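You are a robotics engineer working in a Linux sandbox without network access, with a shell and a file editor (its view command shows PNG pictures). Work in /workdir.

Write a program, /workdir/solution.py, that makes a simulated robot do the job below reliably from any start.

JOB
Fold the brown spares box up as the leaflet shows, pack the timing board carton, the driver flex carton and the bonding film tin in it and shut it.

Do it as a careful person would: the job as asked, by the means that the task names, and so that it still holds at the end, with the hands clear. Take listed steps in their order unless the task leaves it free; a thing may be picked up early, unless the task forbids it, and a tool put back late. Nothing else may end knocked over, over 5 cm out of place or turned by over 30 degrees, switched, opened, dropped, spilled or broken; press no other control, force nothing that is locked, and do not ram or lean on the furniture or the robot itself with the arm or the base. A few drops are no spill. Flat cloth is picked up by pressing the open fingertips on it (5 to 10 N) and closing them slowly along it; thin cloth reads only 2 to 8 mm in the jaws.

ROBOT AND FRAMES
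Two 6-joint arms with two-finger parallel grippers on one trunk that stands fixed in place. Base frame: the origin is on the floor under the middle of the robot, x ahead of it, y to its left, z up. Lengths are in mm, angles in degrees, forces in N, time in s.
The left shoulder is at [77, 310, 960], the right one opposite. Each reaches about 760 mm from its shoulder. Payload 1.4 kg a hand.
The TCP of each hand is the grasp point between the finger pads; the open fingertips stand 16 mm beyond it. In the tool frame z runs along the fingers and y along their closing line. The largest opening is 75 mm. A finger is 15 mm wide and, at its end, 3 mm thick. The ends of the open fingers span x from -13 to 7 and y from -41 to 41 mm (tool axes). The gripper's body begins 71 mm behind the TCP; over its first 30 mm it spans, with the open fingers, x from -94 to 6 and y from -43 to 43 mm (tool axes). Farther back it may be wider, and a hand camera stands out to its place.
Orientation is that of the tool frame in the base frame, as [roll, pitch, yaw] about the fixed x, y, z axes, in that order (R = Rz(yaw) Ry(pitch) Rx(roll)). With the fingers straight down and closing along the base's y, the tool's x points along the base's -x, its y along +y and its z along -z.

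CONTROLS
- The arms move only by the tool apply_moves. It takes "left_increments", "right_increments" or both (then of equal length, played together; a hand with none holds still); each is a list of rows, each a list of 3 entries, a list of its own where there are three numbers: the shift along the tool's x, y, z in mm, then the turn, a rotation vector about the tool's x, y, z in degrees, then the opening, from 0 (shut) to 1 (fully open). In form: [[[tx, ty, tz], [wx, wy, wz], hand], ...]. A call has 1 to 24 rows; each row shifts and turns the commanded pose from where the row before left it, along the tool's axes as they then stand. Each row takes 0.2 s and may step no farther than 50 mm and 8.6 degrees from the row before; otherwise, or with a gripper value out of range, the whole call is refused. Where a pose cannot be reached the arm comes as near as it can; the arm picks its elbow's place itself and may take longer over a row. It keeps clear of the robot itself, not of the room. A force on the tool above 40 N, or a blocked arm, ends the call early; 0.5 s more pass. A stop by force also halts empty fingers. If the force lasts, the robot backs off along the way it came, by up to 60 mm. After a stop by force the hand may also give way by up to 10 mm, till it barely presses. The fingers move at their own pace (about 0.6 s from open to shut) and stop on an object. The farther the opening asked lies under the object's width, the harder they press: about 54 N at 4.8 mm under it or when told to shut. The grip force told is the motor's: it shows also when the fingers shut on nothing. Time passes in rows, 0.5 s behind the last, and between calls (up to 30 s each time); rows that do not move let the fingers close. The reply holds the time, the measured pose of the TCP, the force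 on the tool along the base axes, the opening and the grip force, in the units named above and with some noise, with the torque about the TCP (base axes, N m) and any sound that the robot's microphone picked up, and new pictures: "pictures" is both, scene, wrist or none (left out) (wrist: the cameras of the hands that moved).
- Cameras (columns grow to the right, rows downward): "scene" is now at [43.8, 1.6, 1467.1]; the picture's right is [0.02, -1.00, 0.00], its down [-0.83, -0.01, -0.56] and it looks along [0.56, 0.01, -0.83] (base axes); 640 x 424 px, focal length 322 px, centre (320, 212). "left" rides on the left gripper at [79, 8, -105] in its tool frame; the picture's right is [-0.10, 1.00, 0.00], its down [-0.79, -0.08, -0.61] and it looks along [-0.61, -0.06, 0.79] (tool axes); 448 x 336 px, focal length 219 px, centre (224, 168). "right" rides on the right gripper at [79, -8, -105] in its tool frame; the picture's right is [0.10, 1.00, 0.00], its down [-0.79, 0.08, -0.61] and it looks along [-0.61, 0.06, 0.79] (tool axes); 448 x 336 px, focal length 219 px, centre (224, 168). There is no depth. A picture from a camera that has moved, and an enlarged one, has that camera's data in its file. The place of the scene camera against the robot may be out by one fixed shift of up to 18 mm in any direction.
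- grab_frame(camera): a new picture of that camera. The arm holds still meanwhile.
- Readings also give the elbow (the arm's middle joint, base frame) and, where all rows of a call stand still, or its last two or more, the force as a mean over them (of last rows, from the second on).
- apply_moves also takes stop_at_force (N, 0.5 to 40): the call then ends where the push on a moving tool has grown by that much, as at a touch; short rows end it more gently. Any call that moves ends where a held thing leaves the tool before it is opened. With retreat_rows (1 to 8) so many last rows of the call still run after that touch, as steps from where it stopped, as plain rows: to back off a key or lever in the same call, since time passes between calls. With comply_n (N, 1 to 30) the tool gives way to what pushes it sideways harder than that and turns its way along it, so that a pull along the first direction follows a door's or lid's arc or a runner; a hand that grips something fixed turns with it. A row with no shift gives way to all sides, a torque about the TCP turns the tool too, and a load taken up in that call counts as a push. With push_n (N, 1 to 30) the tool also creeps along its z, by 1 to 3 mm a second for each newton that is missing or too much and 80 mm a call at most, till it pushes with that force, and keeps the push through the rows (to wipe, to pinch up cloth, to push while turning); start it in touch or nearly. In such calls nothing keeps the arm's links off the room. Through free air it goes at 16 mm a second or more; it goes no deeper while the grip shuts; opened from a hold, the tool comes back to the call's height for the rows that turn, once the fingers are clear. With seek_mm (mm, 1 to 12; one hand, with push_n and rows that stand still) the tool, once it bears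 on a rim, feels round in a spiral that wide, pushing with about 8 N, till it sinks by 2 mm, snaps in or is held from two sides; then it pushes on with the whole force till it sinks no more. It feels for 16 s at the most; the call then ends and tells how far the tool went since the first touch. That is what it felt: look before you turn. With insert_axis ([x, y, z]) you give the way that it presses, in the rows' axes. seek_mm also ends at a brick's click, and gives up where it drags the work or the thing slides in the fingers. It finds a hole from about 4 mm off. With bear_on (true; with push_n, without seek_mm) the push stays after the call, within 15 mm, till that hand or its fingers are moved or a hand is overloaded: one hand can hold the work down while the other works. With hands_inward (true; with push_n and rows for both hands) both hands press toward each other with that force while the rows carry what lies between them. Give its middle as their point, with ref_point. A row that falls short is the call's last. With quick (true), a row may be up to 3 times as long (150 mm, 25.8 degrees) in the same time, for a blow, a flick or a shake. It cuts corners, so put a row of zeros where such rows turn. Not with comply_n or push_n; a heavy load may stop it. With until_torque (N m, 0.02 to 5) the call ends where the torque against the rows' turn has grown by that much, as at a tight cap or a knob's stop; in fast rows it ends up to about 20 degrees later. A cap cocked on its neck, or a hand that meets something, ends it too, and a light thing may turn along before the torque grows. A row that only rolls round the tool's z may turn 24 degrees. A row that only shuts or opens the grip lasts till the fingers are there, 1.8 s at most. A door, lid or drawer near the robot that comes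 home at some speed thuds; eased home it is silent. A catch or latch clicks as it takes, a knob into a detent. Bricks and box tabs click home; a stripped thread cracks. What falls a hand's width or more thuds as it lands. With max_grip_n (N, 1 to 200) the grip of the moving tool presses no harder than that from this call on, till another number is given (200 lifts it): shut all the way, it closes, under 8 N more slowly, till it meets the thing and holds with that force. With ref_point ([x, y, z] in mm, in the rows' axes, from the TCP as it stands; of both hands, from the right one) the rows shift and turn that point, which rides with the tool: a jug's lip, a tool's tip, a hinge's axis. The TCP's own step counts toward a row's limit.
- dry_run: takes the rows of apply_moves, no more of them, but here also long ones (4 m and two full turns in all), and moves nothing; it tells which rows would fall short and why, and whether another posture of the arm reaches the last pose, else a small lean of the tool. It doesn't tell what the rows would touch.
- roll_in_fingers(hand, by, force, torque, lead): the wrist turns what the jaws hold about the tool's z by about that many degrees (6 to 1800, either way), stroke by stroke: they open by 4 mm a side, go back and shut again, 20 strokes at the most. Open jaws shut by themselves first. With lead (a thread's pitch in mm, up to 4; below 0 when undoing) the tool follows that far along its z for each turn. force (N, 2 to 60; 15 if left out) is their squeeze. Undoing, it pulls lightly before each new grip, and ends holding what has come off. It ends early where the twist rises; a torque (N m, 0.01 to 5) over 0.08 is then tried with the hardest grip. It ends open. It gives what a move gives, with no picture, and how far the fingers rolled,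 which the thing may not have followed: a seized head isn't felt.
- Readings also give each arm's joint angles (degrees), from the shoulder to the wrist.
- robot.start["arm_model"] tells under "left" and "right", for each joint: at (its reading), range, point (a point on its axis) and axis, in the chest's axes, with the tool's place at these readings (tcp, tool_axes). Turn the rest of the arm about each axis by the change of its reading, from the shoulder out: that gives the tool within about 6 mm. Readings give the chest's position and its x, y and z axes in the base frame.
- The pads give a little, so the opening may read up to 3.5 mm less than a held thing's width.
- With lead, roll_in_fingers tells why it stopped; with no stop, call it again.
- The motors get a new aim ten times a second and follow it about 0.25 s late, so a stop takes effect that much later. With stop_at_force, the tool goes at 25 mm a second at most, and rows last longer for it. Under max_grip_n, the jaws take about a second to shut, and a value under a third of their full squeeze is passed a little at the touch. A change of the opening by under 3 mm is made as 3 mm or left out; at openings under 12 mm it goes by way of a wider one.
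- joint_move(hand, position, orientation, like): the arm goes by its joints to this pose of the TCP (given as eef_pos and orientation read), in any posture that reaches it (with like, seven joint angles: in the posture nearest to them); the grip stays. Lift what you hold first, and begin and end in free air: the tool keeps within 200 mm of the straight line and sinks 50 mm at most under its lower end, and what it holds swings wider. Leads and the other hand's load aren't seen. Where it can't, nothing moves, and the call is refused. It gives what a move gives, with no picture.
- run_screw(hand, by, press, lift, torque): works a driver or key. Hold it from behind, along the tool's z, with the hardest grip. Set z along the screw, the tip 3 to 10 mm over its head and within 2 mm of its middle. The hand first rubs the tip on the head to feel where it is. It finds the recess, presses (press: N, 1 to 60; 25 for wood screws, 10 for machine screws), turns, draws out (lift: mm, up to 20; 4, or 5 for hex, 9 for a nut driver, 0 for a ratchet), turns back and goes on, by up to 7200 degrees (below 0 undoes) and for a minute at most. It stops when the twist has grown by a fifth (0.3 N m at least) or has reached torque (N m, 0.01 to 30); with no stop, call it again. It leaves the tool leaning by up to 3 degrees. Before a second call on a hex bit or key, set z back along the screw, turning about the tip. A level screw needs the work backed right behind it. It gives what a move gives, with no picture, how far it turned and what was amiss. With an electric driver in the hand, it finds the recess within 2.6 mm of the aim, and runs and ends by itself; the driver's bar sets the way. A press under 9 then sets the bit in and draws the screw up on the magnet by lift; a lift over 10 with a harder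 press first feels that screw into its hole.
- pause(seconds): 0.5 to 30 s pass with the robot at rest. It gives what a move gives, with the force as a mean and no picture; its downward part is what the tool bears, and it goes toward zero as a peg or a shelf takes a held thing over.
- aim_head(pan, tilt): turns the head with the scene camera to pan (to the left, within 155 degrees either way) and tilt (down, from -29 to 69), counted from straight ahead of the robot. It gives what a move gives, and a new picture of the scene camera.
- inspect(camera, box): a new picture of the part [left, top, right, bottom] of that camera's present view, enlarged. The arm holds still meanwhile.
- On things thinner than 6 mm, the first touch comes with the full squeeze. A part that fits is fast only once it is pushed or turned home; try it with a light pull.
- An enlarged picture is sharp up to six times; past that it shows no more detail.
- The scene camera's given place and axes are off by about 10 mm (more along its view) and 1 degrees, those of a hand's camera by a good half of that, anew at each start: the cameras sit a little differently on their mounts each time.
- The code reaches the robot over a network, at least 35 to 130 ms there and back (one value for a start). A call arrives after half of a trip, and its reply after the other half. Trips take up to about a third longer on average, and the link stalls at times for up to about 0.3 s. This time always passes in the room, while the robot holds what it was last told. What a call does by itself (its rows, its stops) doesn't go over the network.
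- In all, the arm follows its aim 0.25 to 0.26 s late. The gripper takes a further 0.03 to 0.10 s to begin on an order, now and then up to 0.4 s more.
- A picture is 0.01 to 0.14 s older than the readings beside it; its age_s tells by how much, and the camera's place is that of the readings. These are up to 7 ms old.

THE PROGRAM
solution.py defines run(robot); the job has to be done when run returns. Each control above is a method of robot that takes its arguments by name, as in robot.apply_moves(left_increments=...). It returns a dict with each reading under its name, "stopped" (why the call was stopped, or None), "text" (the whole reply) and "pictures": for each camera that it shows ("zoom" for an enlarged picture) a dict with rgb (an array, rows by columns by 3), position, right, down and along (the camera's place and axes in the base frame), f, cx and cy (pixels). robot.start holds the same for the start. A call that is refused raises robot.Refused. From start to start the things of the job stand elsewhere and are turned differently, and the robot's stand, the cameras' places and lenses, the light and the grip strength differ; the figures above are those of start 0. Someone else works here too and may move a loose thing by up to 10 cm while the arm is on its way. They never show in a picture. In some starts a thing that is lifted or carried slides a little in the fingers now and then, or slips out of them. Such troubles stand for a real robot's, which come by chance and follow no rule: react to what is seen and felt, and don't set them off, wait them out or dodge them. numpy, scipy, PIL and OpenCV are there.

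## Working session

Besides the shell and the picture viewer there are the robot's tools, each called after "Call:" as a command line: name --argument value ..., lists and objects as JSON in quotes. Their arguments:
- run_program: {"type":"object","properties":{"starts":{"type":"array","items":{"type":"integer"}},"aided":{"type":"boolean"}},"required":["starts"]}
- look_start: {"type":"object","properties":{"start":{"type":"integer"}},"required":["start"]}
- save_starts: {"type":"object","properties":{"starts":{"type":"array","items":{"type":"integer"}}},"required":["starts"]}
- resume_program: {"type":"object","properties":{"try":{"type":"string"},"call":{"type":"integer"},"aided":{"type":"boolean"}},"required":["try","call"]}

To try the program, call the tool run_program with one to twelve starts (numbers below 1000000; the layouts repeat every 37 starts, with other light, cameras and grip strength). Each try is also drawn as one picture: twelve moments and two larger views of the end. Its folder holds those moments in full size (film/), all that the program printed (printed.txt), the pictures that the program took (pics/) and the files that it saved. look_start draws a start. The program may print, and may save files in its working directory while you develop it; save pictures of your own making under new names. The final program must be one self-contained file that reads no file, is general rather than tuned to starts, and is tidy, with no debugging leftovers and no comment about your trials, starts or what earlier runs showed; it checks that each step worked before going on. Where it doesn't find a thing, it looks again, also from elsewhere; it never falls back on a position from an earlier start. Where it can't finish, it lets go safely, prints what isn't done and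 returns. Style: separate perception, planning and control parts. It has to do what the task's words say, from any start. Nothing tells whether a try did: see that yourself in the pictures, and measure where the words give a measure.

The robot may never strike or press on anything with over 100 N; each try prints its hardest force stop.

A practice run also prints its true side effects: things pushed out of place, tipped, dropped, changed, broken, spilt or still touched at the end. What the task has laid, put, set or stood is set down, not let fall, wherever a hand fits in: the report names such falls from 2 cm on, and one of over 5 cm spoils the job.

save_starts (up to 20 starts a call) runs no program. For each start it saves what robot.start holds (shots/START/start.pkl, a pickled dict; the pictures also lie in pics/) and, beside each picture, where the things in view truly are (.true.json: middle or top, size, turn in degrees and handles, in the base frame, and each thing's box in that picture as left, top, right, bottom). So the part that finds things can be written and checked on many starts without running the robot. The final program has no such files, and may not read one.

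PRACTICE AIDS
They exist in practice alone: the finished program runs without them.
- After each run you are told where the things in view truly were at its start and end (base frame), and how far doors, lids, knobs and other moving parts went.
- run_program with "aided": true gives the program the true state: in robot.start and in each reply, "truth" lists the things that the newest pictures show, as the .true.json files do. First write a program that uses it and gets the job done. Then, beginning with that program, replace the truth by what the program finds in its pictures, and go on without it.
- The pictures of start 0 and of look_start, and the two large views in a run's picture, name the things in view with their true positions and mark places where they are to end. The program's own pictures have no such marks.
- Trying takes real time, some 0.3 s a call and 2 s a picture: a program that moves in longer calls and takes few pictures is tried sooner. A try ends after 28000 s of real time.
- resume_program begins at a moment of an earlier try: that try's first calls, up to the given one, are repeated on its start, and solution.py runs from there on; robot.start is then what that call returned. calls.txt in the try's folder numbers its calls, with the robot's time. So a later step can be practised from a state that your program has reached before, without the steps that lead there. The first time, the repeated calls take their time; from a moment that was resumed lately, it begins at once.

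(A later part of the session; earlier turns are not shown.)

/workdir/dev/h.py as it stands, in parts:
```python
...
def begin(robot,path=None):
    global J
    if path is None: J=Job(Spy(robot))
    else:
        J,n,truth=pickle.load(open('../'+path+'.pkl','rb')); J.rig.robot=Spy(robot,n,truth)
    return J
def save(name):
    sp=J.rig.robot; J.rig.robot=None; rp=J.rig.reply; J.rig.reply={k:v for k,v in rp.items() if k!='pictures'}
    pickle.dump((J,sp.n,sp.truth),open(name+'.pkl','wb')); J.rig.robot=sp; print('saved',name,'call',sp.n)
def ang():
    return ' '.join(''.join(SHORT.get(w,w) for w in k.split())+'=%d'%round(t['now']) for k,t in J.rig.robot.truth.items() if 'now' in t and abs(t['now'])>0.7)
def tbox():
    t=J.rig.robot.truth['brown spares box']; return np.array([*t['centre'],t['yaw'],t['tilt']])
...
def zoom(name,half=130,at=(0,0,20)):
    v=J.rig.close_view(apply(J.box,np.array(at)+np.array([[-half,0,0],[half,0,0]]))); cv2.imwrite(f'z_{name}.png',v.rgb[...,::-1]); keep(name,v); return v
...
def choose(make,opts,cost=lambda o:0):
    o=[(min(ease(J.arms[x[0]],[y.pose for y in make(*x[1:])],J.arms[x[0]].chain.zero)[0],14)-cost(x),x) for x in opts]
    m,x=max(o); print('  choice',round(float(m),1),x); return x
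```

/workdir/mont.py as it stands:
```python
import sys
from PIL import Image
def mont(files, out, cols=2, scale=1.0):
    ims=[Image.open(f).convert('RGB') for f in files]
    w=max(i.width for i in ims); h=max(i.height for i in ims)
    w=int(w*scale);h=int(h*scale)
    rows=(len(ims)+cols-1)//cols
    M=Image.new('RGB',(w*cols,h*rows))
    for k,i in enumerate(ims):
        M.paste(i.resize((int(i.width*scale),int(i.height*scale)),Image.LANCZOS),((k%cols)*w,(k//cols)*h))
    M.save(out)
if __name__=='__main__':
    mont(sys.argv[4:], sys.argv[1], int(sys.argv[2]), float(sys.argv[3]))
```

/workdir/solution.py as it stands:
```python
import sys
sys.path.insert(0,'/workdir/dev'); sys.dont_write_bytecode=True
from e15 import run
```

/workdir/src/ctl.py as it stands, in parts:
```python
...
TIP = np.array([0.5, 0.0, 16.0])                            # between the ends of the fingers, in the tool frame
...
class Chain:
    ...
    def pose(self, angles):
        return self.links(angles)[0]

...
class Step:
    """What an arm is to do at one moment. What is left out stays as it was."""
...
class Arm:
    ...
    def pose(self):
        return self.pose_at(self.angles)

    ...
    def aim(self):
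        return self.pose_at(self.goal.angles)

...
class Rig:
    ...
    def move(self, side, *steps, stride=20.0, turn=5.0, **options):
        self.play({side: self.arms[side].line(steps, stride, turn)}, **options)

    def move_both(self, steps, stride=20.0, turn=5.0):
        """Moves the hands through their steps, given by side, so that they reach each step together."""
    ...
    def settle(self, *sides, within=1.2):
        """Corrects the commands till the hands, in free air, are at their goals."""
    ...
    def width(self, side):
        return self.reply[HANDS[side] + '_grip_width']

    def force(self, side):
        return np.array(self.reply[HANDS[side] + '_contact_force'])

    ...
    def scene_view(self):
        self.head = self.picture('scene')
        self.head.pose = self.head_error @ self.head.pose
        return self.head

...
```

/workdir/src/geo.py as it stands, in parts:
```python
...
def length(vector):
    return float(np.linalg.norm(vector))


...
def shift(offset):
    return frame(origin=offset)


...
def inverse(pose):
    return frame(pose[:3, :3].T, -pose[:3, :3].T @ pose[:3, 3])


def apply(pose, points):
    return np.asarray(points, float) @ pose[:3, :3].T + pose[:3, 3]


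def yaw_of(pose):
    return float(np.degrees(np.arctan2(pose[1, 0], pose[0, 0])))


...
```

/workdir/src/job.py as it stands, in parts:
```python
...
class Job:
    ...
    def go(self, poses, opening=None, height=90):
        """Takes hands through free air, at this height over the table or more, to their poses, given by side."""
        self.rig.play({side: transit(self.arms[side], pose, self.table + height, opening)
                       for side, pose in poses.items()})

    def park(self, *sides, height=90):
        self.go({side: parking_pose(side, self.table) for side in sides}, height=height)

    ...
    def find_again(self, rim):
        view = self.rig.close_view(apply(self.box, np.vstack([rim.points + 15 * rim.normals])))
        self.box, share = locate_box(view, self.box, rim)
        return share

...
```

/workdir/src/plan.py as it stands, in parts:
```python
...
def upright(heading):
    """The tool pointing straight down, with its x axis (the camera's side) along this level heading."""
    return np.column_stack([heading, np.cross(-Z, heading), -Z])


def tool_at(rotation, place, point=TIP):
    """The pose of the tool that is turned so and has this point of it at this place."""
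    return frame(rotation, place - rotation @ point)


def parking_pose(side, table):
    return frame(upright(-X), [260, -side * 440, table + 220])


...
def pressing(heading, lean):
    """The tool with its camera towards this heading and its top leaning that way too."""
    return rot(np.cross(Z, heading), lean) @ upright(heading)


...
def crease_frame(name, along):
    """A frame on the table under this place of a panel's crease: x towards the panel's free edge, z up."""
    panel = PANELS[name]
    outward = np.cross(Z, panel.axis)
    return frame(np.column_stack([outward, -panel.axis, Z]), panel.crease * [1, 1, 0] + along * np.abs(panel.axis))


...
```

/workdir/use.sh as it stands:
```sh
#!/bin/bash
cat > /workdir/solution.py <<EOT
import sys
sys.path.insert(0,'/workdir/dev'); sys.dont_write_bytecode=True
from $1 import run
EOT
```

```bash
cd /workdir && cat src/plan.py src/job.py dev/h.py dev/ops.py dev/e15.py dev/e9.py
```

```text
from ctl import *

# =============================================================================
# Planning
# =============================================================================

HAND_CORNERS = np.array([[x, y, z] for x, z, half in ((6, 16, 41), (-94, -71, 43), (92, -105, 21))
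                         for y in (-half, half)])
DRAG_SPOTS = [(68, -149), (110, -98), (110, 92), (105, 168), (105, 208), (54, 264)]    # near corners of panels


def upright(heading):
    """The tool pointing straight down, with its x axis (the camera's side) along this level heading."""
    return np.column_stack([heading, np.cross(-Z, heading), -Z])


def tool_at(rotation, place, point=TIP):
    """The pose of the tool that is turned so and has this point of it at this place."""
    return frame(rotation, place - rotation @ point)


def parking_pose(side, table):
    return frame(upright(-X), [260, -side * 440, table + 220])


def survey_poses(arm, side, box, count=12):
    """Varied postures from which the hand's camera sees the flat blank, ordered so that the ways are short."""
    chance = np.random.default_rng(0)
    table = box[2, 3]
    farthest = apply(box, BLANK_RIM.points)[:, 0].max() - 60
    postures = []
    for _ in range(600):
        rotation = (rot(Z, side * chance.uniform(-60, 100)) @ rot(X, chance.uniform(-35, 35))
                    @ rot(Y, chance.uniform(-25, 30)) @ upright(-X))
        spot = apply(box, [chance.uniform(-70, 70), chance.uniform(-80, 60), 0])
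        eye = spot - rotation @ [-0.4, 0, 0.92] * chance.uniform(180, 250)
        pose = tool_at(rotation, eye, arm.camera[:3, 3])
        corners = apply(pose, HAND_CORNERS)
        if corners[:, 2].min() < table + 75 or corners[:, 0].max() > farthest or corners[:, 0].min() < 190:
            continue
        angles = arm.solve(pose)
        if angles is not None and np.minimum(angles - arm.chain.low, arm.chain.high - angles).min() > 6:
            postures.append(angles)
        if len(postures) == 5 * count:
            break
    postures = np.array(postures)
    scaled = postures / postures.std(0)
    chosen = [0]
    while len(chosen) < count:
        chosen.append(np.linalg.norm(scaled[:, None] - scaled[chosen], axis=2).min(1).argmax())
    ordered = [arm.goal.angles]
    while chosen:
        nearest = min(chosen, key=lambda k: np.abs(postures[k] - ordered[-1]).max())
        chosen.remove(nearest)
        ordered.append(postures[nearest])
    return [arm.pose_at(angles) for angles in ordered[1:]]


def clear_of(pose, floor):
    """The pose, raised if need be till all of the hand is above the floor."""
    return shift(Z * max(0.0, floor - apply(pose, HAND_CORNERS)[:, 2].min())) @ pose


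def transit(arm, pose, floor, opening=None, near=None):
    """A path that rises above the floor, swings over to above the pose and comes straight down to it."""
    path = arm.line([Step(clear_of(arm.aim, floor), push=np.zeros(3))], stride=25)
    above = arm.solve(clear_of(pose, floor), near)
    if above is None:
        raise Trouble(f'the {arm.hand} hand cannot reach {pose[:3, 3].round()}')
    first = path[-1]
    count = int(np.abs(above - first.angles).max() / 6) + 1
    for k in range(1, count + 1):
        angles = first.angles + (above - first.angles) * k / count
        raised = arm.solve(clear_of(arm.pose_at(angles), floor), angles)
        path.append(first.towards(Step(opening=opening), 1, angles if raised is None else raised))
    return path + arm.line([Step(pose)], stride=25, last=path[-1])


def ease(arm, poses, near=None):
    """How far the joints stay from their limits and the arm from being stretched along these poses; and the first posture."""
    margin, first = np.inf, None
    for pose in poses:
        near = arm.solve(pose, near)
        if near is None:
            return -np.inf, None
        first = near if first is None else first
        margin = min(margin, (near - arm.chain.low).min(), (arm.chain.high - near).min(), near[2] - 30)
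    return margin, first


def pressing(heading, lean):
    """The tool with its camera towards this heading and its top leaning that way too."""
    return rot(np.cross(Z, heading), lean) @ upright(heading)


def slid(box, target, part):
    """The blank's pose this part of the way to the target, turning about its middle."""
    rotation = rot(Z, yaw_of(box) + wrap(yaw_of(target) - yaw_of(box)) * part)
    middle = apply(box, BLANK_MIDDLE) * (1 - part) + apply(target, BLANK_MIDDLE) * part
    return frame(rotation, middle - rotation @ BLANK_MIDDLE)


def drag_stroke(arms, boxes, table_edge):
    """For each hand, the fingertip's poses that slide the blank through the box poses; None if there are none."""
    spots = [[side * x, y, CARD] for x, y in DRAG_SPOTS for side in (LEFT, RIGHT)]
    tracks = [np.array([apply(box, spot) for box in boxes]) for spot in spots]
    choices = {}
    for side, arm in arms.items():
        choices[side] = []
        for track in tracks:
            towards_foot = (arm.chain.points[0] - track.mean(0)) * [1, 1, 0]
            rotation = pressing(towards_foot / length(towards_foot), 20)
            poses = [tool_at(rotation, place) for place in track]
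            if track[:, 0].min() > max(table_edge + 20, 260) and (side * track[:, 1]).max() < 40:
                margin = ease(arm, poses)[0]
                if margin > 3:
                    choices[side].append((min(margin, 15), track, poses))
    best, stroke = 0, None
    for left_margin, left_track, left_poses in choices[LEFT]:
        for right_margin, right_track, right_poses in choices[RIGHT]:
            gap = (left_track - right_track)[:, 1].min()
            score = min(gap, 220) + 3 * min(left_margin, right_margin)
            if gap > 140 and score > best:
                best, stroke = score, {LEFT: left_poses, RIGHT: right_poses}
    return stroke


def crease_frame(name, along):
    """A frame on the table under this place of a panel's crease: x towards the panel's free edge, z up."""
    panel = PANELS[name]
    outward = np.cross(Z, panel.axis)
    return frame(np.column_stack([outward, -panel.axis, Z]), panel.crease * [1, 1, 0] + along * np.abs(panel.axis))


def fingertip(crease, facing, x, z, lean, push=(0, 0)):
    """The shut fingers at a place in a crease's frame, their top leaning towards its x, pushing along its x and z."""
    rotation = rot(Y, lean) @ upright(facing * Y)
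    return Step(crease @ tool_at(rotation, np.array([x, 0, z])), 0, crease[:3, :3] @ [push[0], 0, push[1]], TIP)


def straddle(crease, facing, lean, inset, tilt, width, lift=0.0, push=0.0, opening=None):
    """The jaws across a crease, the inner fingertip inset on the card, their top tilted inward."""
    point = TIP - facing * Y * (width / 2 + 1.5) + X * 6 * np.sign(lean)
    rotation = rot(Y, -tilt) @ pressing(facing * Y, lean)
    return Step(crease @ tool_at(rotation, np.array([-inset, 0, CARD + lift]), point),
                width if opening is None else opening, -Z * push, point)


def clasp(crease, facing, lean, angle, radius, opening=0.0, push=0.0, offset=(0, 0)):
    """The jaws on both faces of a panel that stands at this angle, their tips this far from its crease."""
    place = np.array([radius * cos(angle) + offset[0], 0, CARD / 2 + radius * sin(angle) + offset[1]])
    return Step(crease @ tool_at(rot(Y, 90 - angle) @ pressing(facing * Y, lean), place), opening, -Z * push, TIP)
from plan import *

# =============================================================================
# The job
# =============================================================================

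BENCH_HEIGHT = 740.0    # a first guess; the blank's size in the pictures corrects it


def levelled(pose):
    return frame(rot(Z, yaw_of(pose)), pose[:3, 3])


class Job:
    def __init__(self, robot):
        self.rig = Rig(robot)
        self.arms = self.rig.arms
        self.table = BENCH_HEIGHT
        self.box = None
        self.table_edge = 250.0
        self.sightings = {LEFT: [], RIGHT: []}

    def go(self, poses, opening=None, height=90):
        """Takes hands through free air, at this height over the table or more, to their poses, given by side."""
        self.rig.play({side: transit(self.arms[side], pose, self.table + height, opening)
                       for side, pose in poses.items()})

    def park(self, *sides, height=90):
        self.go({side: parking_pose(side, self.table) for side in sides}, height=height)

    def find_blank(self):
        view = self.rig.scene_view()
        rough, share = search_blank(view, self.table)
        camera, _, fitting = locate_camera(view, rough, (8, 5, 3, 2, 2))
        seen = view.pose @ inverse(camera) @ rough
        close = self.rig.close_view(apply(seen, BLANK_RIM.points))
        camera, _, fitting = locate_camera(close, seen, (8, 5, 3, 2, 2))
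        seen = view.pose @ inverse(camera) @ seen
        self.box = levelled(seen)
        self.table = self.box[2, 3]
        self.rig.head_error = self.box @ inverse(seen)
        view.pose = self.rig.head_error @ view.pose

    def find_again(self, rim):
        view = self.rig.close_view(apply(self.box, np.vstack([rim.points + 15 * rim.normals])))
        self.box, share = locate_box(view, self.box, rim)
        return share

    def find_blank_again(self):
        self.box, _ = search_blank(self.rig.scene_view(), self.table)
        return self.find_again(BLANK_RIM)

    def calibrate(self, side):
        arm = self.arms[side]
        for k, pose in enumerate(survey_poses(arm, side, self.box)):
            self.go({side: pose}, height=70)
            camera, covariance, fitting = locate_camera(self.rig.hand_view(side), self.box)
            if fitting > 90:
                self.sightings[side].append((arm.reading, arm.command, camera, covariance))
                if k in (0, 2):
                    arm.calibrate(self.sightings[side])
        print(arm.calibrate(self.sightings[side]))

    def drag(self, target):
        """Slides the blank to the target under a fingertip of each hand."""
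        boxes = [slid(self.box, target, part) for part in np.linspace(0, 1, 7)]
        stroke = drag_stroke(self.arms, boxes, self.table_edge)
        self.go({side: shift(Z * 25) @ poses[0] for side, poses in stroke.items()}, 0)
        steps = {}
        for side, poses in stroke.items():
            steps[side] = [Step(shift(Z * 5) @ poses[0], point=TIP), Step(poses[0], push=-Z * 7)]
            for first, last in zip(poses, poses[1:]):
                way = last[:3, 3] - first[:3, 3]
                steps[side].append(Step(last, push=7 * (0.45 * way / max(length(way), 1.0) - Z)))
            steps[side] += [Step(push=-Z * 2), Step(shift(Z * 20) @ poses[-1], push=np.zeros(3))]
        self.rig.move_both(steps, stride=12)
        self.box = target
import sys,pickle,time; sys.path.insert(0,'/workdir/src')
from job import *
np.set_printoptions(precision=1,suppress=True,linewidth=200)
SHORT={'left':'L','right':'R','front':'f','back':'b','ear':'ear','wall':'','side':'side'}
class Spy:
    def __init__(s,robot,n=0,truth=None):
        s.robot=robot; s.start=robot.start; s.n=n; s.truth=truth or {}; s.Refused=robot.Refused; s.see(robot.start)
    def see(s,r):
        for t in r.get('truth',None) or []: s.truth[t['name'].replace('brown spares box ','')]=t
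        ex=[f'{k}: {v}' for k,v in r.items() if k not in ('text','stopped','truth','pictures','clock','arm_model','taken') and not k.startswith(('left','right','chest','head','stops so far','stopped')) and 'of its own' not in k]
        if ex or r.get('stopped'): print('  !!',s.n,r.get('stopped') or '',ex)
        return r
    def __getattr__(s,name):
        def f(*a,**k):
            s.n+=1
            r=s.see(getattr(s.robot,name)(*a,**k))
            if 'left_joint angles' in r:
                with open('log.txt','a') as f:
                    f.write(f"{s.n} {name} t={r['clock']} rows={len(k.get('left_increments',k.get('right_increments',[])))} {ang()}\n")
                    for side,arm in J.arms.items():
                        if arm.hand+'_increments' in k or name!='apply_moves':
                            q=joint_angles(r,arm.hand); f.write(f"    {arm.hand} q{q} strain{arm.command-q} F{-np.array(r[arm.hand+'_contact_force'])} w{r[arm.hand+'_grip_width']}\n")
                with open('text.txt','a') as f: f.write(f"--- {s.n}\n"+r['text'][:r['text'].find('truth')]+'\n')
            return r
        return f
def begin(robot,path=None):
    global J
    if path is None: J=Job(Spy(robot))
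    else:
        J,n,truth=pickle.load(open('../'+path+'.pkl','rb')); J.rig.robot=Spy(robot,n,truth)
    return J
def save(name):
    sp=J.rig.robot; J.rig.robot=None; rp=J.rig.reply; J.rig.reply={k:v for k,v in rp.items() if k!='pictures'}
    pickle.dump((J,sp.n,sp.truth),open(name+'.pkl','wb')); J.rig.robot=sp; print('saved',name,'call',sp.n)
def ang():
    return ' '.join(''.join(SHORT.get(w,w) for w in k.split())+'=%d'%round(t['now']) for k,t in J.rig.robot.truth.items() if 'now' in t and abs(t['now'])>0.7)
def tbox():
    t=J.rig.robot.truth['brown spares box']; return np.array([*t['centre'],t['yaw'],t['tilt']])
def tip(side,pt=TIP): return apply(inverse(J.box)@J.arms[side].pose,pt)
def frc(side): return -J.box[:3,:3].T@J.rig.force(side)
def rep(tag,*sides):
    print(tag,*[f'{tip(s,J.arms[s].goal.point)} F{frc(s)} w{J.rig.reply[HANDS[s]+"_grip_width"]:.1f}' for s in sides],ang(),tbox())
def zoom(name,half=130,at=(0,0,20)):
    v=J.rig.close_view(apply(J.box,np.array(at)+np.array([[-half,0,0],[half,0,0]]))); cv2.imwrite(f'z_{name}.png',v.rgb[...,::-1]); keep(name,v); return v
def keep(name,v): pickle.dump((v,J.box,dict(J.rig.robot.truth),[a.pose for a in J.arms.values()]),open(f'v_{name}.pkl','wb'))
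def snap(name,side):
    v=J.rig.hand_view(side); cv2.imwrite(f'z_{name}.png',v.rgb[...,::-1]); keep(name,v); return v

def ctip(C,s): return apply(inverse(C)@J.arms[s].pose,TIP)
def crep(tag,C,*sides):
    print(tag,*[f'{ctip(C,s)} F{-C[:3,:3].T@J.rig.force(s)}' for s in sides],ang(),tbox()[[0,1,3,4]])
def pick(s,make,opts):
    o=[(ease(J.arms[s],[x.pose for x in make(f)],J.arms[s].chain.zero)[0],f) for f in opts]; print('  ease',HANDS[s],[(round(float(m),1),f) for m,f in o]); return max(o)[1]
def choose(make,opts,cost=lambda o:0):
    o=[(min(ease(J.arms[x[0]],[y.pose for y in make(*x[1:])],J.arms[x[0]].chain.zero)[0],14)-cost(x),x) for x in opts]
    m,x=max(o); print('  choice',round(float(m),1),x); return x
from h import *
SIDES=(LEFT,RIGHT)
def look(j,rim=SPINE_RIM):
    j.park(*[s for s in SIDES if length(j.arms[s].aim[:3,3]-parking_pose(s,j.table)[:3,3])>5] or [LEFT]); j.rig.scene_view(); sh=j.find_again(rim,); print('look %.2f'%sh,j.box[:2,3],round(yaw_of(j.box),1),ang(),tbox()[[0,1,3,4]])
def lift(j,name,along,L,d=24):
    g=j.rig; C=j.box@crease_frame(name,along)
    s,f,lean=choose(lambda f,l:[straddle(C,f,l,d,t,w) for t,w in ((-3,75),(26,62))],[(s,f,l) for s in SIDES for f in (1,-1) for l in (0,15,-15)],lambda x:abs(x[2])/2)
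    S=lambda *a,**k: straddle(C,f,lean,d,*a,**k)
    j.go({s:S(-2,75,lift=20).pose},75,height=65); g.move(s,S(-2,75,lift=6)); g.settle(s,within=2)
    g.move(s,S(-2,75,lift=-3),S(-2,75,push=16),stride=4)
    w=d+L-3
    g.move(s,S(-2,w,push=16,opening=w-14),max_grip_n=6); w=g.width(s)
    g.move(s,S(-2,w,push=21,opening=w-18),max_grip_n=13)
    g.move(s,S(26,w-6,push=21,opening=w-18),turn=6); print('lift',name,w,g.width(s),ang())
    g.move(s,S(24,75,push=12),S(15,75,lift=0),S(10,75,lift=35),turn=6)
    return s
def bend(j,name,along,L,top,to=None,e=20,t0=40,hold=4):
    g=j.rig; C=j.box@crease_frame(name,along); r=L-e
    s,f,lean=choose(lambda f,l:[clasp(C,f,l,t,r) for t in (t0,60,90,115,top)],[(s,f,l) for s in SIDES for f in (1,-1) for l in (0,15,30)],lambda x:abs(x[2])/10)
    K=lambda *a,**k: clasp(C,f,lean,*a,**k)
    j.go({s:K(t0,r,26,offset=(26,15)).pose},26,height=65); g.move(s,K(t0,r,26,offset=(24,-1)),K(t0,r,26,offset=(3,-1)),stride=6); crep('under',C,s)
    g.move(s,K(t0,r,0),max_grip_n=30); w=g.width(s)
    def arc(a,b,push): return [K(u,r,0,push) for u in np.linspace(a,b,int(abs(a-b)/7)+2)[1:]]
    g.move(s,*arc(t0,top,4),turn=7); g.robot.pause(seconds=hold); crep(f'top {w} {g.width(s)}',C,s)
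    back=0.53*top
    g.move(s,*arc(top,back,1),turn=7)
    if to is not None:
        j.box=to; C=j.box@crease_frame(name,along); g.move(s,K(back,r,0,1),stride=12)
    g.move(s,K(back,r,16),K(back,r,16),K(back,r+45,16),stride=12)
def holder(j,s,spot,away,lean=20):
    place=apply(j.box,[*spot,CARD]); a=j.box[:3,:3]@np.r_[away,0]/length(away)
    def make(hd,l): return [Step(tool_at(rot(np.cross(Z,a),l)@upright(rot(Z,hd)@a),place))]
    _,hd,l=choose(make,[(s,hd,lean) for hd in (90,-90,45,-45,0)],lambda x:abs(abs(x[1])-90)/15)
    return make(hd,l)[0].pose
def press(j,s,pose,F):
    j.rig.move(s,Step(shift(Z*5)@pose,0,point=TIP),Step(shift(Z*-3)@pose),Step(pose,push=-Z*F),stride=6)
def unpress(j,s,pose,up=50):
    j.rig.move(s,Step(shift(Z*-2)@pose,push=np.zeros(3)),Step(shift(Z*up)@pose))
def ear(j,name,side,ts=73,top=160,e=17,r=36):
    g=j.rig; end=-1 if name=='front ear' else 1
    def E(f,phi,opening=0,out=0):
        flat=tool_at(np.column_stack([f*Y,np.cross(-side*X,f*Y),-side*X]),np.array([side*(129.7-e+out),end*(65.8+r),CARD/2]))
        return Step(j.box@panel_poses({('side',side):ts,(name,side):phi})[name,side]@flat,opening,point=TIP)
    s,f,p0=choose(lambda f,p0:[E(f,p) for p in np.linspace(p0,top,6)],[(s,f,p0) for s in SIDES for f in (1,-1) for p0 in (0,15,30)],lambda x:x[2]/5+3*(x[0]!=side))
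    H=holder(j,-s,(-s*45,-end*35),(-s,-end*.5))
    j.go({s:E(f,p0,out=35).pose,-s:shift(Z*55)@H},None,height=85); g.move_both({s:[E(f,p0,50,out=35)],-s:[Step(opening=0)]})
    press(j,-s,H,12)
    g.move(s,E(f,p0,50),stride=10); g.move(s,E(f,p0,0),max_grip_n=25); w=g.width(s)
    g.move(s,*[E(f,p) for p in np.linspace(p0,top,22)[1:]],turn=7.5); g.robot.pause(seconds=2); print(name,side,w,g.width(s),ang(),tbox())
    g.move(s,*[E(f,p) for p in np.linspace(top,85,11)[1:]],turn=7.5)
    g.move(s,E(f,85,14),E(f,85,14),E(f,85,14,out=40),stride=12); unpress(j,-s,H); print(ang(),tbox())
from ops import *
def run(robot):
    j=begin(robot,'021_start12/std'); g=j.rig
    look(j)
    for side in SIDES:
        lift(j,('side',side),0,45.2); look(j)
        bend(j,('side',side),0,45.2,142,frame(rot(Z,-90),[380 if side==LEFT else 410,0,j.table])); look(j)
    zoom('sides'); save('sides')
    for side in SIDES:
        for name in ('front ear','back ear'):
            ear(j,name,side); look(j)
    zoom('ears'); save('ears')
from h import *
def run(robot):
    j=begin(robot); t=time.time(); g=j.rig
    j.park(LEFT,RIGHT); g.synchronise(LEFT); g.synchronise(RIGHT); j.find_blank(); print(j.box[:3,3],yaw_of(j.box),tbox())
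    for s in (LEFT,RIGHT):
        j.calibrate(s); j.park(s)
    save('cal')
    j.drag(frame(rot(Z,-90),[395,0,j.table])); print(j.box[:3,3],yaw_of(j.box)); print(j.find_again(BLANK_RIM),j.box[:3,3],yaw_of(j.box),tbox())
    save('std')
```

```bash
cd /workdir; ls runs | tail -5; ls runs/034*; ls start0/pics; ls pics | head -30
```

```text
030_start12
031_start12
032_start12
033_start12
034_start12
calls.txt
film
film.png
log.txt
pics
printed.txt
solution.py
text.txt
000_left.json
000_left.png
000_right.json
000_right.png
000_scene.json
000_scene.png
```

View /workdir/start0/pics/000_scene.png

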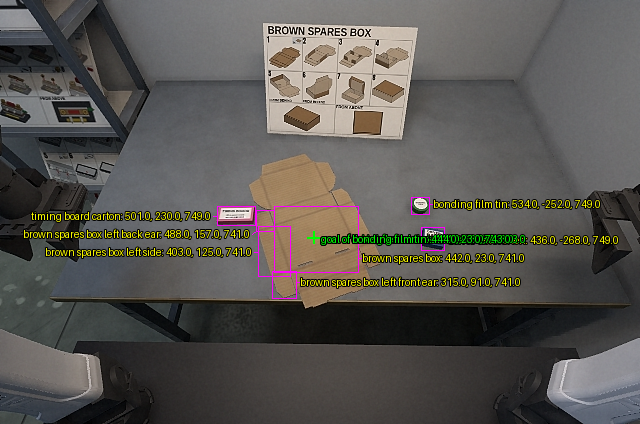

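```bash
cd /workdir && ls runs/001*/pics runs/002*/pics | head -40; ls tmp | head -50; cat runs/034_start12/printed.txt
```

```text
runs/002_start0/pics:
000_left.json
000_left.png
000_right.json
000_right.png
000_scene.json
000_scene.png
001_zoom.json
001_zoom.png
002_zoom.json
002_zoom.png
003_zoom.json
003_zoom.png
004_zoom.json
004_zoom.png
005_zoom.json
005_zoom.png
006_zoom.json
006_zoom.png
007_zoom.json
007_zoom.png
008_zoom.json
008_zoom.png
009_zoom.json
009_zoom.png
010_zoom.json
010_zoom.png
a.png
b.png
rect.png
s00.png
s01.png
s02.png
s03.png
s04.png
s05.png
s06.png
s07.png
s08.png
s09.png
s10.png
s11.png
s12.png
s13.png
s14.png
s15.png
s16.png
s17.png
s18.png
s19.png
look 0.89 [408.7  24.7] -92.9  [394.  22. -92.   0.]
  choice 14.0 (-1, 1, 0)
lift ('side', -1) 66.9 48.9 Lside=11
look 0.92 [409.3  26.8] -93.0 Lside=11 [395.  24. -92.   0.]
  choice 11.0 (-1, 1, 30)
under [23.2  3.3 13.5] F[-0.   0.4 -0.6] Lside=11 [395.  16. -91.   0.]
  !! 83 stopped in row 8 (left hand): the held thing left the tool; the commanded pose is now the measured one []
Traceback (most recent call last):
  File "/workdir/dev/e15.py", line 7, in run
    bend(j,('side',side),0,45.2,142,frame(rot(Z,-90),[380 if side==LEFT else 410,0,j.table])); look(j)
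    ~~~~^^^^^^^^^^^^^^^^^^^^^^^^^^^^^^^^^^^^^^^^^^^^^^^^^^^^^^^^^^^^^^^^^^^^^^^^^^^^^^^^^^^^^
  File "/workdir/dev/ops.py", line 24, in bend
    g.move(s,*arc(t0,top,4),turn=7); g.robot.pause(seconds=hold); crep(f'top {w} {g.width(s)}',C,s)
    ~~~~~~^^^^^^^^^^^^^^^^^^^^^^^^^
  File "/workdir/src/ctl.py", line 278, in move
    self.play({side: self.arms[side].line(steps, stride, turn)}, **options)
    ~~~~~~~~~^^^^^^^^^^^^^^^^^^^^^^^^^^^^^^^^^^^^^^^^^^^^^^^^^^^^^^^^^^^^^^
  File "/workdir/src/ctl.py", line 275, in play
    raise Trouble('a move was stopped: ' + (reply['stopped'] or 'out of reach'))
geo.Trouble: a move was stopped: stopped in row 8 (left hand): the held thing left the tool; the commanded pose is now the measured onels: cannot access 'runs/001*/pics': No such file or directory
```

```bash
cd /workdir && python3 mont.py tmp/leaf.png 3 0.8 runs/002_start0/pics/00[1-9]_zoom.png; python3 -c "
from PIL import Image; print(Image.open('/workdir/tmp/leaf.png').size)"
```

```text
(1536, 1017)
```

View /workdir/tmp/leaf.png

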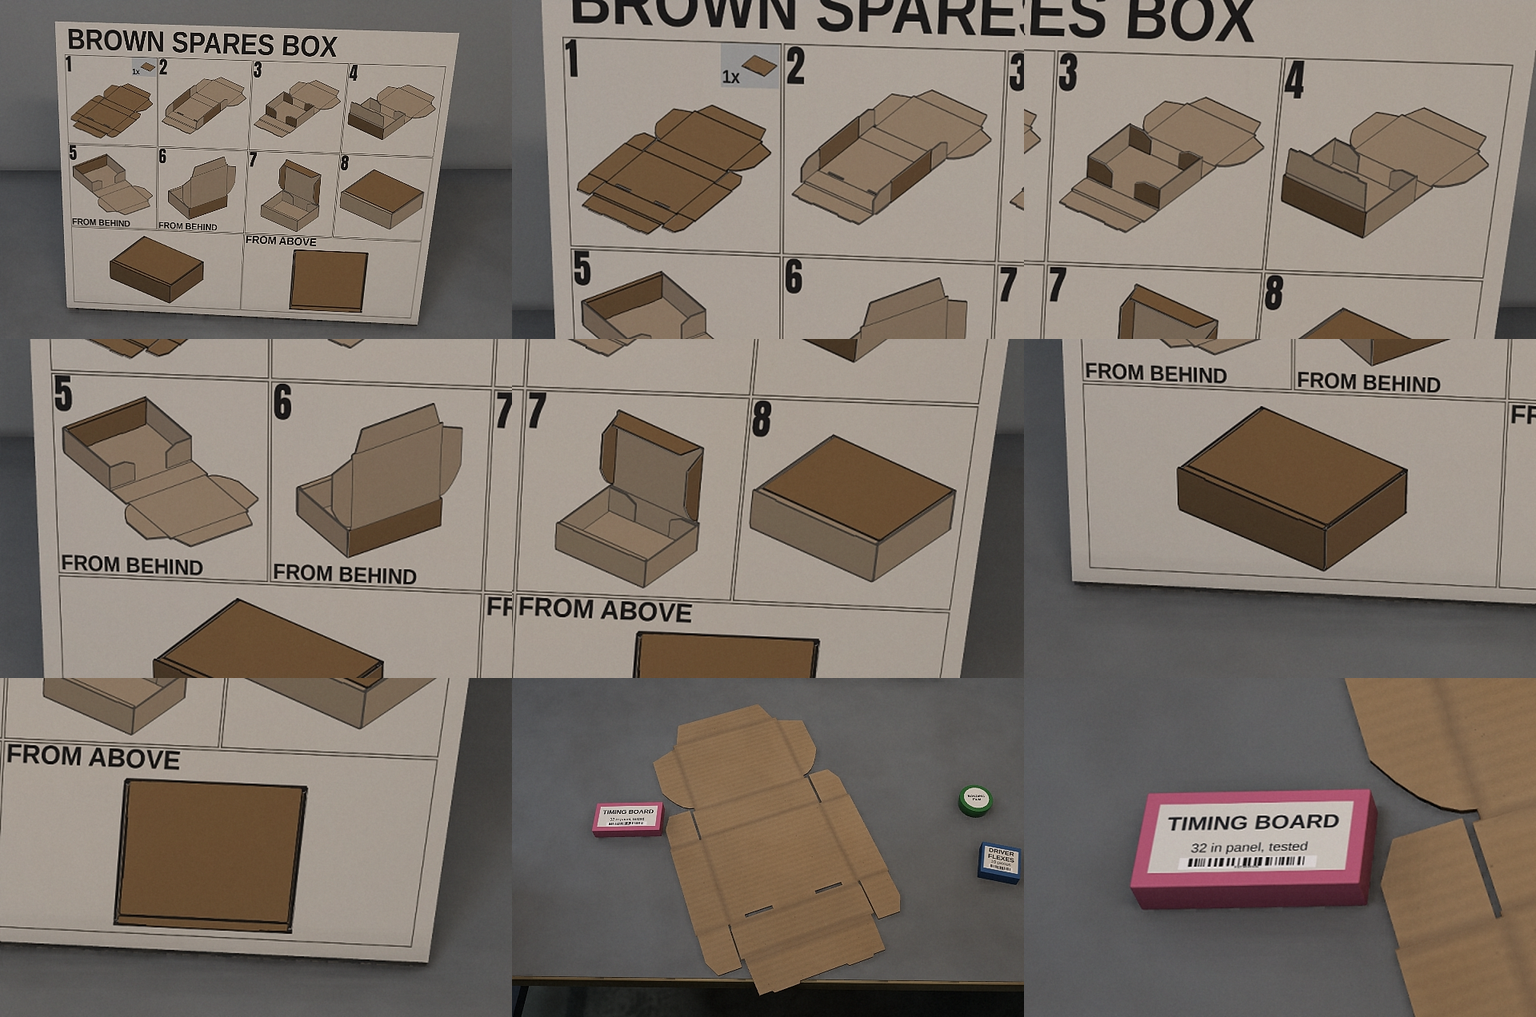

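```bash
cd /workdir && cat runs/034_start12/log.txt | head -40; cat >> src/plan.py <<'EOF'


OUTER, INNER = 1, -1


class Jaws:
    """Steps for jaws that close across a crease. Places and pushes are given along the crease frame's x and z."""

    def __init__(self, crease, facing, lean):
        self.crease, self.facing, self.lean = crease, facing, lean

    def fingertip(self, finger, width):
        return TIP + finger * self.facing * Y * width / 2 + X * 6 * np.sign(self.lean)

    def step(self, finger, x, z, tilt, width, push=(0, 0), opening=None):
        """This finger's tip at a place, with the top of the tool tilted inward."""
        point = self.fingertip(finger, width)
        rotation = rot(Y, -tilt) @ pressing(self.facing * Y, self.lean)
        return Step(self.crease @ tool_at(rotation, np.array([x, 0, z]), point), width if opening is None else opening,
                    self.crease[:3, :3] @ [push[0], 0, push[1]], point)

    def place(self, pose, finger, width):
        """Where this finger's tip is when the tool has this pose."""
        return apply(inverse(self.crease) @ pose, self.fingertip(finger, width))[::2]
EOF
cat > dev/ops.py <<'EOF'
from h import *
SIDES=(LEFT,RIGHT)
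def look(j,rim=SPINE_RIM):
    j.park(*[s for s in SIDES if length(j.arms[s].aim[:3,3]-parking_pose(s,j.table)[:3,3])>5] or [LEFT]); j.rig.scene_view(); sh=j.find_again(rim,); print('look %.2f'%sh,j.box[:2,3],round(yaw_of(j.box),1),ang(),tbox()[[0,1,3,4]])
def jrep(tag,j,s,K,finger=OUTER):
    a=j.arms[s]; R=(inverse(K.crease)@a.pose)[:3,:3]
    print(' ',tag,K.place(a.pose,finger,j.rig.width(s)),'tilt %.0f w %.1f'%(np.degrees(np.arctan2(R[0,2],-R[2,2])),j.rig.width(s)),'F',-K.crease[:3,:3].T@j.rig.force(s),ang(),tbox()[[0,1,3,4]])
def holder(j,s,spot,away,lean=30):
    place=apply(j.box,[*spot,CARD]); a=j.box[:3,:3]@np.r_[away,0]/length(away)
    def make(hd,l): return [Step(tool_at(rot(np.cross(Z,a),l)@upright(rot(Z,hd)@a),place))]
    _,hd,l=choose(make,[(s,hd,lean) for hd in (90,-90,45,-45,0)],lambda x:abs(abs(x[1])-90)/15)
    return make(hd,l)[0].pose
def press_steps(pose,push):
    return [Step(shift(Z*5)@pose,0,point=TIP),Step(shift(Z*-3)@pose),Step(pose,push=push)]
def unpress_steps(pose,up=50):
    return [Step(shift(Z*-2)@pose,push=np.zeros(3)),Step(shift(Z*up)@pose)]
def fold(j,s,name,L,spot,along=0,d=24,end=(-22,20),lean_out=25):
    g=j.rig; C=j.box@crease_frame(name,along); out=C[:3,0]
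    def make(f,l):
        K=Jaws(C,f,l); return [K.step(INNER,-d,CARD,-4,75),K.step(INNER,-d,CARD,26,60),K.step(OUTER,.7*L,.6*L,-lean_out,50),K.step(OUTER,*end,-lean_out,50)]
    _,f,lean=choose(make,[(s,f,l) for f in (1,-1) for l in (0,15,-15)],lambda x:abs(x[2])/2)
    K=Jaws(C,f,lean); H=holder(j,-s,spot,-(j.box[:3,:3].T@out)[:2])
    j.go({s:K.step(INNER,-d,20,-4,75).pose,-s:shift(Z*20)@H},None,height=65)
    g.move_both({s:[K.step(INNER,-d,9,-4,75)],-s:[Step(shift(Z*8)@H,0)]}); g.settle(s,within=2)
    g.move_both({s:[K.step(INNER,-d,7,-4,75),K.step(INNER,-d,0,-4,75),K.step(INNER,-d,CARD,-4,75,(0,-14))],-s:press_steps(H,4*out-20*Z)},stride=4); jrep('down',j,s,K)
    w=d+L
    g.move(s,K.step(INNER,-d,CARD,-4,w,(0,-14),w-14),max_grip_n=6); w=g.width(s); jrep('closed',j,s,K)
    g.move(s,K.step(INNER,-d,CARD,-3,w,(-5,-20),w-18),max_grip_n=14)
    g.move(s,K.step(INNER,-d,CARD,26,w-6,(-5,-20),w-18),turn=6); jrep('lifted',j,s,K)
    w=g.width(s); x,z=K.place(j.arms[s].pose,OUTER,w)
    g.move(s,K.step(OUTER,x,z,20,w,(-7,0)),K.step(OUTER,x-4,z-3,-lean_out,w,(-6,0)),turn=6); jrep('leaned',j,s,K)
    g.move(s,K.step(OUTER,2,end[1]+3,-lean_out,w,(-6,0)),stride=8); jrep('upright',j,s,K)
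    g.move(s,K.step(OUTER,*end,-lean_out,w,(-7,-4)),stride=8); jrep('over',j,s,K)
    g.move(s,K.step(OUTER,8,30,-lean_out,w),K.step(OUTER,30,60,-15,w),stride=10); jrep('off',j,s,K)
    g.move(-s,*unpress_steps(H))
EOF
cat > dev/e16.py <<'EOF'
from ops import *
def run(robot):
    j=begin(robot,'021_start12/std'); g=j.rig
    for side in SIDES:
        fold(j,side,('side',side),45.2,(-side*45,0))
    look(j); zoom('sides'); save('sides')
EOF
./use.sh e16
```

```text
63 apply_moves t=99.6 rows=3 
    left q[-30.   -0.6 109.8  72.6  90.2 -31.1] strain[-0.4 -0.8  0.3  0.9 -0.5 -0.9] F[-0.9 -0.3 -0.4] w75.0
66 apply_moves t=103.7 rows=15 
    left q[24.3 45.  89.5 46.2 87.5 19.7] strain[ 0.2  1.1 -0.1  0.1 -0.4  0.5] F[-1.1 -0.2 -1.2] w75.0
67 apply_moves t=104.5 rows=1 
    left q[24.3 46.6 90.4 44.  87.5 19.7] strain[ 0.2  1.1 -0.3  0.  -0.4  0.5] F[-0.3  0.1 -0.1] w75.0
68 apply_moves t=105.4 rows=1 
    left q[24.  47.3 89.9 44.9 87.5 19.8] strain[-0.1  0.6 -0.6  0.  -0.4  0.4] F[ 1.  -0.7 -0.4] w75.0
69 apply_moves t=106.2 rows=1 
    left q[24.  47.2 89.5 44.5 87.5 19.8] strain[-0.1 -1.1 -0.4 -0.3 -0.4  0.4] F[-0.4  1.7  1.1] w75.0
70 apply_moves t=107.0 rows=1 
    left q[24.2 46.6 89.6 44.5 87.8 19.8] strain[ 0.2 -0.9  0.4 -0.3  0.3  0.4] F[-2.5  1.7  1.4] w75.0
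71 apply_moves t=107.8 rows=1 
    left q[24.4 46.7 90.3 44.  87.8 19.8] strain[ 0.2  0.7 -0.3  0.2  0.3  0.4] F[-0.5 -0.6 -0.3] w75.0
72 apply_moves t=109.8 rows=7 
    left q[24.4 47.5 90.4 42.9 88.4 19.9] strain[ 0.3  3.6  1.6 -1.3  5.7  0.2] F[ -0.8   0.7 -13.3] w75.0
73 apply_moves t=110.7 rows=1 
    left q[24.8 47.9 89.9 43.3 88.2 20.2] strain[ 0.4  5.3  1.2 -1.5  5.5  0.5] F[  0.8  -2.  -16.2] w66.9
74 apply_moves t=111.7 rows=2 
    left q[24.5 48.1 89.5 43.7 88.3 20.1] strain[ 0.3  6.4  2.7 -2.9  7.2  0.2] F[ -1.4   1.3 -22.5] w66.9
75 apply_moves t=113.7 rows=5 Lside=11
    left q[ 35.4  63.1  61.8  71.6 110.9  34. ] strain[  0.2   6.1   2.6 -10.1  -1.2   2.4] F[  1.7  -0.1 -22.2] w48.9
76 apply_moves t=116.0 rows=8 Lside=11
    left q[28.7 47.4 79.2 59.6 98.6 24.4] strain[-0.3 -0.6  0.2  0.4 -0.7 -0.2] F[-3.   1.5 -0.1] w74.7
77 apply_moves t=119.8 rows=16 Lside=11
    left q[-30.7  -1.2 109.9  72.9  90.3 -31.8] strain[ 0.3 -0.2  0.2  0.6 -0.6 -0.2] F[-1.7 -0.6  0.1] w74.7
80 apply_moves t=124.8 rows=19 Lside=11
    left q[  1.6  33.1 141.1 -33.7  47.7  28.2] strain[ 0.1  0.7  0.3 -0.5 -0.4  0.2] F[-1.3 -0.4 -0.9] w27.0
81 apply_moves t=126.9 rows=7 Lside=11
    left q[  5.8  37.7 141.7 -41.4  50.6  32.1] strain[ 0.3  0.6  0.1 -0.4  0.6  0.6] F[-0.4 -0.  -0.6] w27.0
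82 apply_moves t=127.9 rows=1 Lside=12
    left q[  6.3  37.7 141.8 -41.8  51.1  33. ] strain[ 0.4 -0.7  0.1 -0.2  0.5  0.3] F[ 0.4 -0.2  2.4] w8.4
83 apply_moves t=129.8 rows=16 Lside=12
    left q[ 29.2  25.7 128.9   1.   97.   24.8] strain[ 22.2  41.4 -59.3  62.7  45.8  17.9] F[ 1.7 -0.3 -0.2] w0.0
```

Call:
resume_program --try "021_start12" --call 62 --aided true

```text
start 12: the program crashed; ended at 138 s after 23 calls; force stops 0; side effects: spares is still touched; picture: runs/035_start12/film.png
truly, at the start (base frame, mm): brown spares box middle [407.0, 56.0, 741.0], turned -94.0 degrees; timing board carton middle [461.0, 271.0, 749.0], turned -92.0 degrees; brown spares box inside top [408.0, 56.0, 743.0], turned -94.0 degrees; driver flex carton middle [341.0, -255.0, 749.0], turned -70.0 degrees; bonding film tin middle [511.0, -257.0, 749.0], turned -98.0 degrees; brown spares box front wall middle [315.0, 63.0, 741.0], turned to -0.0 degrees (shut 90.0, open 0.0); brown spares box wall top middle [289.0, 65.0, 741.0], turned to -0.0 degrees (shut 90.0, open 0.0); brown spares box inner wall middle [264.0, 66.0, 741.0], turned to 0.0 degrees (shut 90.0, open 0.0); brown spares box left front ear middle [321.0, 172.0, 741.0], turned to -0.0 degrees (shut 90.0, open 0.0); brown spares box left side middle [415.0, 165.0, 741.0], turned to 0.0 degrees (shut 90.0, open 0.0); brown spares box right front ear middle [304.0, -46.0, 741.0], turned to -0.0 degrees (shut 90.0, open 0.0); brown spares box right side middle [398.0, -53.0, 741.0], turned to 0.0 degrees (shut 90.0, open 0.0); brown spares box back wall middle [498.0, 49.0, 741.0], turned to -0.0 degrees (shut 90.0, open 0.0); brown spares box left back ear middle [506.0, 158.0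, 741.0], turned to 0.0 degrees (shut 90.0, open 0.0); brown spares box right back ear middle [489.0, -60.0, 741.0], turned to 0.0 degrees (shut 90.0, open 0.0); brown spares box lid middle [584.0, 43.0, 741.0], turned to 0.0 degrees (shut 90.0, open 0.0)
truly, at the end (base frame, mm): brown spares box middle [395.0, 15.0, 741.0], turned -92.0 degrees; timing board carton middle [461.0, 271.0, 749.0], turned -92.0 degrees; brown spares box inside top [396.0, 15.0, 743.0], turned -92.0 degrees; driver flex carton middle [341.0, -255.0, 749.0], turned -70.0 degrees; bonding film tin middle [511.0, -257.0, 749.0], turned -98.0 degrees; brown spares box right side middle [392.0, -94.0, 748.0], turned to 15.8 degrees (shut 90.0, open 0.0); brown spares box left side middle [398.0, 123.0, 748.0], turned to 17.3 degrees (shut 90.0, open 0.0); brown spares box right front ear middle [297.0, -91.0, 748.0], turned to 0.1 degrees (shut 90.0, open 0.0); brown spares box right back ear middle [483.0, -96.0, 748.0], turned to 0.3 degrees (shut 90.0, open 0.0); brown spares box left front ear middle [303.0, 125.0, 748.0], turned to -0.0 degrees (shut 90.0, open 0.0); brown spares box front wall middle [303.0, 17.0, 742.0], turned to 0.1 degrees (shut 90.0, open 0.0); brown spares box left back ear middle [489.0, 120.0, 748.0], turned to 0.2 degrees (shut 90.0, open 0.0); brown spares box back wall middle [486.0, 12.0, 741.0], turned to 0.1 degrees (shut 90.0, open 0.0); brown spares box wall top middle [277.0, 18.0, 742.0], turned to -0.0 degrees (shut 90.0, open 0.0); brown spares box inner wall middle [252.0, 19.0, 742.0], turned to -0.0 degrees (shut 90.0, open 0.0); brown spares box right lid wing middle [573.0, -89.0, 742.0], turned to 0.0 degrees (shut 90.0, open 0.0)
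truly, parts that move: brown spares box front wall turns from 90 (shut) to 0 (open) degrees: -0 at the start, -0 to 0.1 on the way, 0.1 at the end; brown spares box wall top turns from 90 (shut) to 0 (open) degrees: -0 at the start, -0 to -0 on the way, -0 at the end; brown spares box inner wall turns from 90 (shut) to 0 (open) degrees: 0 at the start, 0 to 0 on the way, -0 at the end; brown spares box left front ear turns from 90 (shut) to 0 (open) degrees: -0 at the start, -0 to -0 on the way, -0 at the end; brown spares box left side turns from 90 (shut) to 0 (open) degrees: 0 at the start, 0 to 42.6 on the way, 17.3 at the end; brown spares box right front ear turns from 90 (shut) to 0 (open) degrees: -0 at the start, -0 to 0.1 on the way, 0.1 at the end; brown spares box right side turns from 90 (shut) to 0 (open) degrees: 0 at the start, 0 to 41.4 on the way, 15.8 at the end; brown spares box back wall turns from 90 (shut) to 0 (open) degrees: -0 at the start, -0 to 0.2 on the way, 0.1 at the end
  choice 14.0 (-1, 1, 0)
  choice 14.0 (1, -90, 30)
  down [51.3 -1.2] tilt -2 w 74.7 F [  3.1   0.6 -10.6]  [394.  23. -92.   0.]
  closed [48.1 -0.9] tilt -2 w 69.0 F [ 2.2 -2.3 -9.6]  [394.  23. -92.   0.]
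  lifted [35.2 30.1] tilt 26 w 60.0 F [ -6.   -2.  -22.6] Lside=43 [394.  23. -92.   0.]
  leaned [-1.2 36.6] tilt -31 w 60.3 F [-0.1  1.1  0.2] Lside=17 [394.  23. -92.   0.]
  upright [-29.8  32.4] tilt -32 w 60.3 F [-0.4 -2.2 -0.3] Lside=17 [394.  23. -92.   0.]
  over [-53.6  19.9] tilt -31 w 60.3 F [ 0.1 -0.9 -1.1] Lside=17 [394.  23. -92.   0.]
  off [30.  58.9] tilt -15 w 60.3 F [0.3 0.1 0.1] Lside=17 [394.  23. -92.   0.]
  choice 10.3 (1, -1, 0)
  choice 14.0 (-1, 90, 30)
  down [52.1  0.5] tilt -2 w 74.4 F [  1.4  -0.  -10.9] Lside=17 [395.  15. -92.   0.]
  closed [51.8  0.1] tilt -2 w 72.6 F [ -0.7   0.2 -15.1] Lside=17 [395.  15. -92.   0.]
Traceback (most recent call last):
  File "/workdir/dev/e16.py", line 5, in run
    fold(j,side,('side',side),45.2,(-side*45,0))
    ~~~~^^^^^^^^^^^^^^^^^^^^^^^^^^^^^^^^^^^^^^^^
  File "/workdir/dev/ops.py", line 29, in fold
    g.move(s,K.step(INNER,-d,CARD,26,w-6,(-5,-20),w-18),turn=6); jrep('lifted',j,s,K)
    ~~~~~~^^^^^^^^^^^^^^^^^^^^^^^^^^^^^^^^^^^^^^^^^^^^^^^^^^^^^
  File "/workdir/src/ctl.py", line 278, in move
    self.play({side: self.arms[side].line(steps, stride, turn)}, **options)
    ~~~~~~~~~^^^^^^^^^^^^^^^^^^^^^^^^^^^^^^^^^^^^^^^^^^^^^^^^^^^^^^^^^^^^^^
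  File "/workdir/src/ctl.py", line 275, in play
    raise Trouble('a move was stopped: ' + (reply['stopped'] or 'out of reach'))
geo.Trouble: a move was stopped: out of reach
```

```bash
cd /workdir && tail -22 runs/035_start12/text.txt | cut -c1-600; tail -8 runs/035_start12/log.txt
```

```text
head pan, tilt: [-6.8, 61.0
--- 85
clock: 138.1
left_eef_pos: [389.5, 74.6, 755.1]
left_orientation: [-150.5, -1.4, 175.5]
left_contact_force: [1.3, 3.4, 18.7]
left_moment: [-0.11, -0.08, 0.05]
left_grip_width: 0.0
left_grip_force: 0.0
left_joint angles: [21.0, 46.9, 0.0, 98.7, 26.6, 61.4, 18.9]
left_elbow: [258.7, 224.0, 1140.1]
right_eef_pos: [383.6, -61.0, 770.4]
right_orientation: [-159.3, -0.5, 178.3]
right_contact_force: [-0.9, -1.1, 0.4]
right_moment: [0.0, 0.03, 0.05]
right_grip_width: 56.4
right_grip_force: 0.0
right_joint angles: [38.7, 62.8, 0.0, 60.3, 71.0, 105.4, 42.2]
right_elbow: [258.9, -141.0, 1081.1]
chest position: [-0.2, 0.1, 959.9]
chest axes: [[1.0, 0.0, 0.0003], [0.0, 1.0, 0.0], [-0.0003, 0.0, 1.0]]
head pan, tilt: [-6.8, 61.0
    right q[30.  46.  93.1 36.9 86.7 31.2] strain[ 0.1  4.7  1.2 -0.6  3.   0.3] F[  0.2   0.7 -15.1] w72.6
83 apply_moves t=135.1 rows=2 Lside=17
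    right q[30.4 46.6 92.1 37.8 86.7 31.3] strain[ 1.1  6.1  1.7 -5.3  2.5  1.7] F[  0.1   5.  -22.2] w71.1
84 apply_moves t=136.7 rows=5 Lside=17 Rside=41
    right q[ 38.9  63.2  60.3  70.2 104.9  42.5] strain[  2.3   8.8  -4.  -11.1  -2.4   5.6] F[  2.1   7.8 -22.4] w65.7
85 joint_move t=138.1 rows=0 Lside=17 Rside=16
    left q[21.  46.9 98.7 26.6 61.4 18.9] strain[ 1.   4.5  2.3 -1.8  8.2 -1.4] F[ -1.3  -3.4 -18.7] w0.0
    right q[ 38.7  62.8  60.3  71.  105.4  42.2] strain[ 0.2  0.4 -0.1 -0.8 -0.5  0.3] F[ 0.9  1.1 -0.4] w56.4
```

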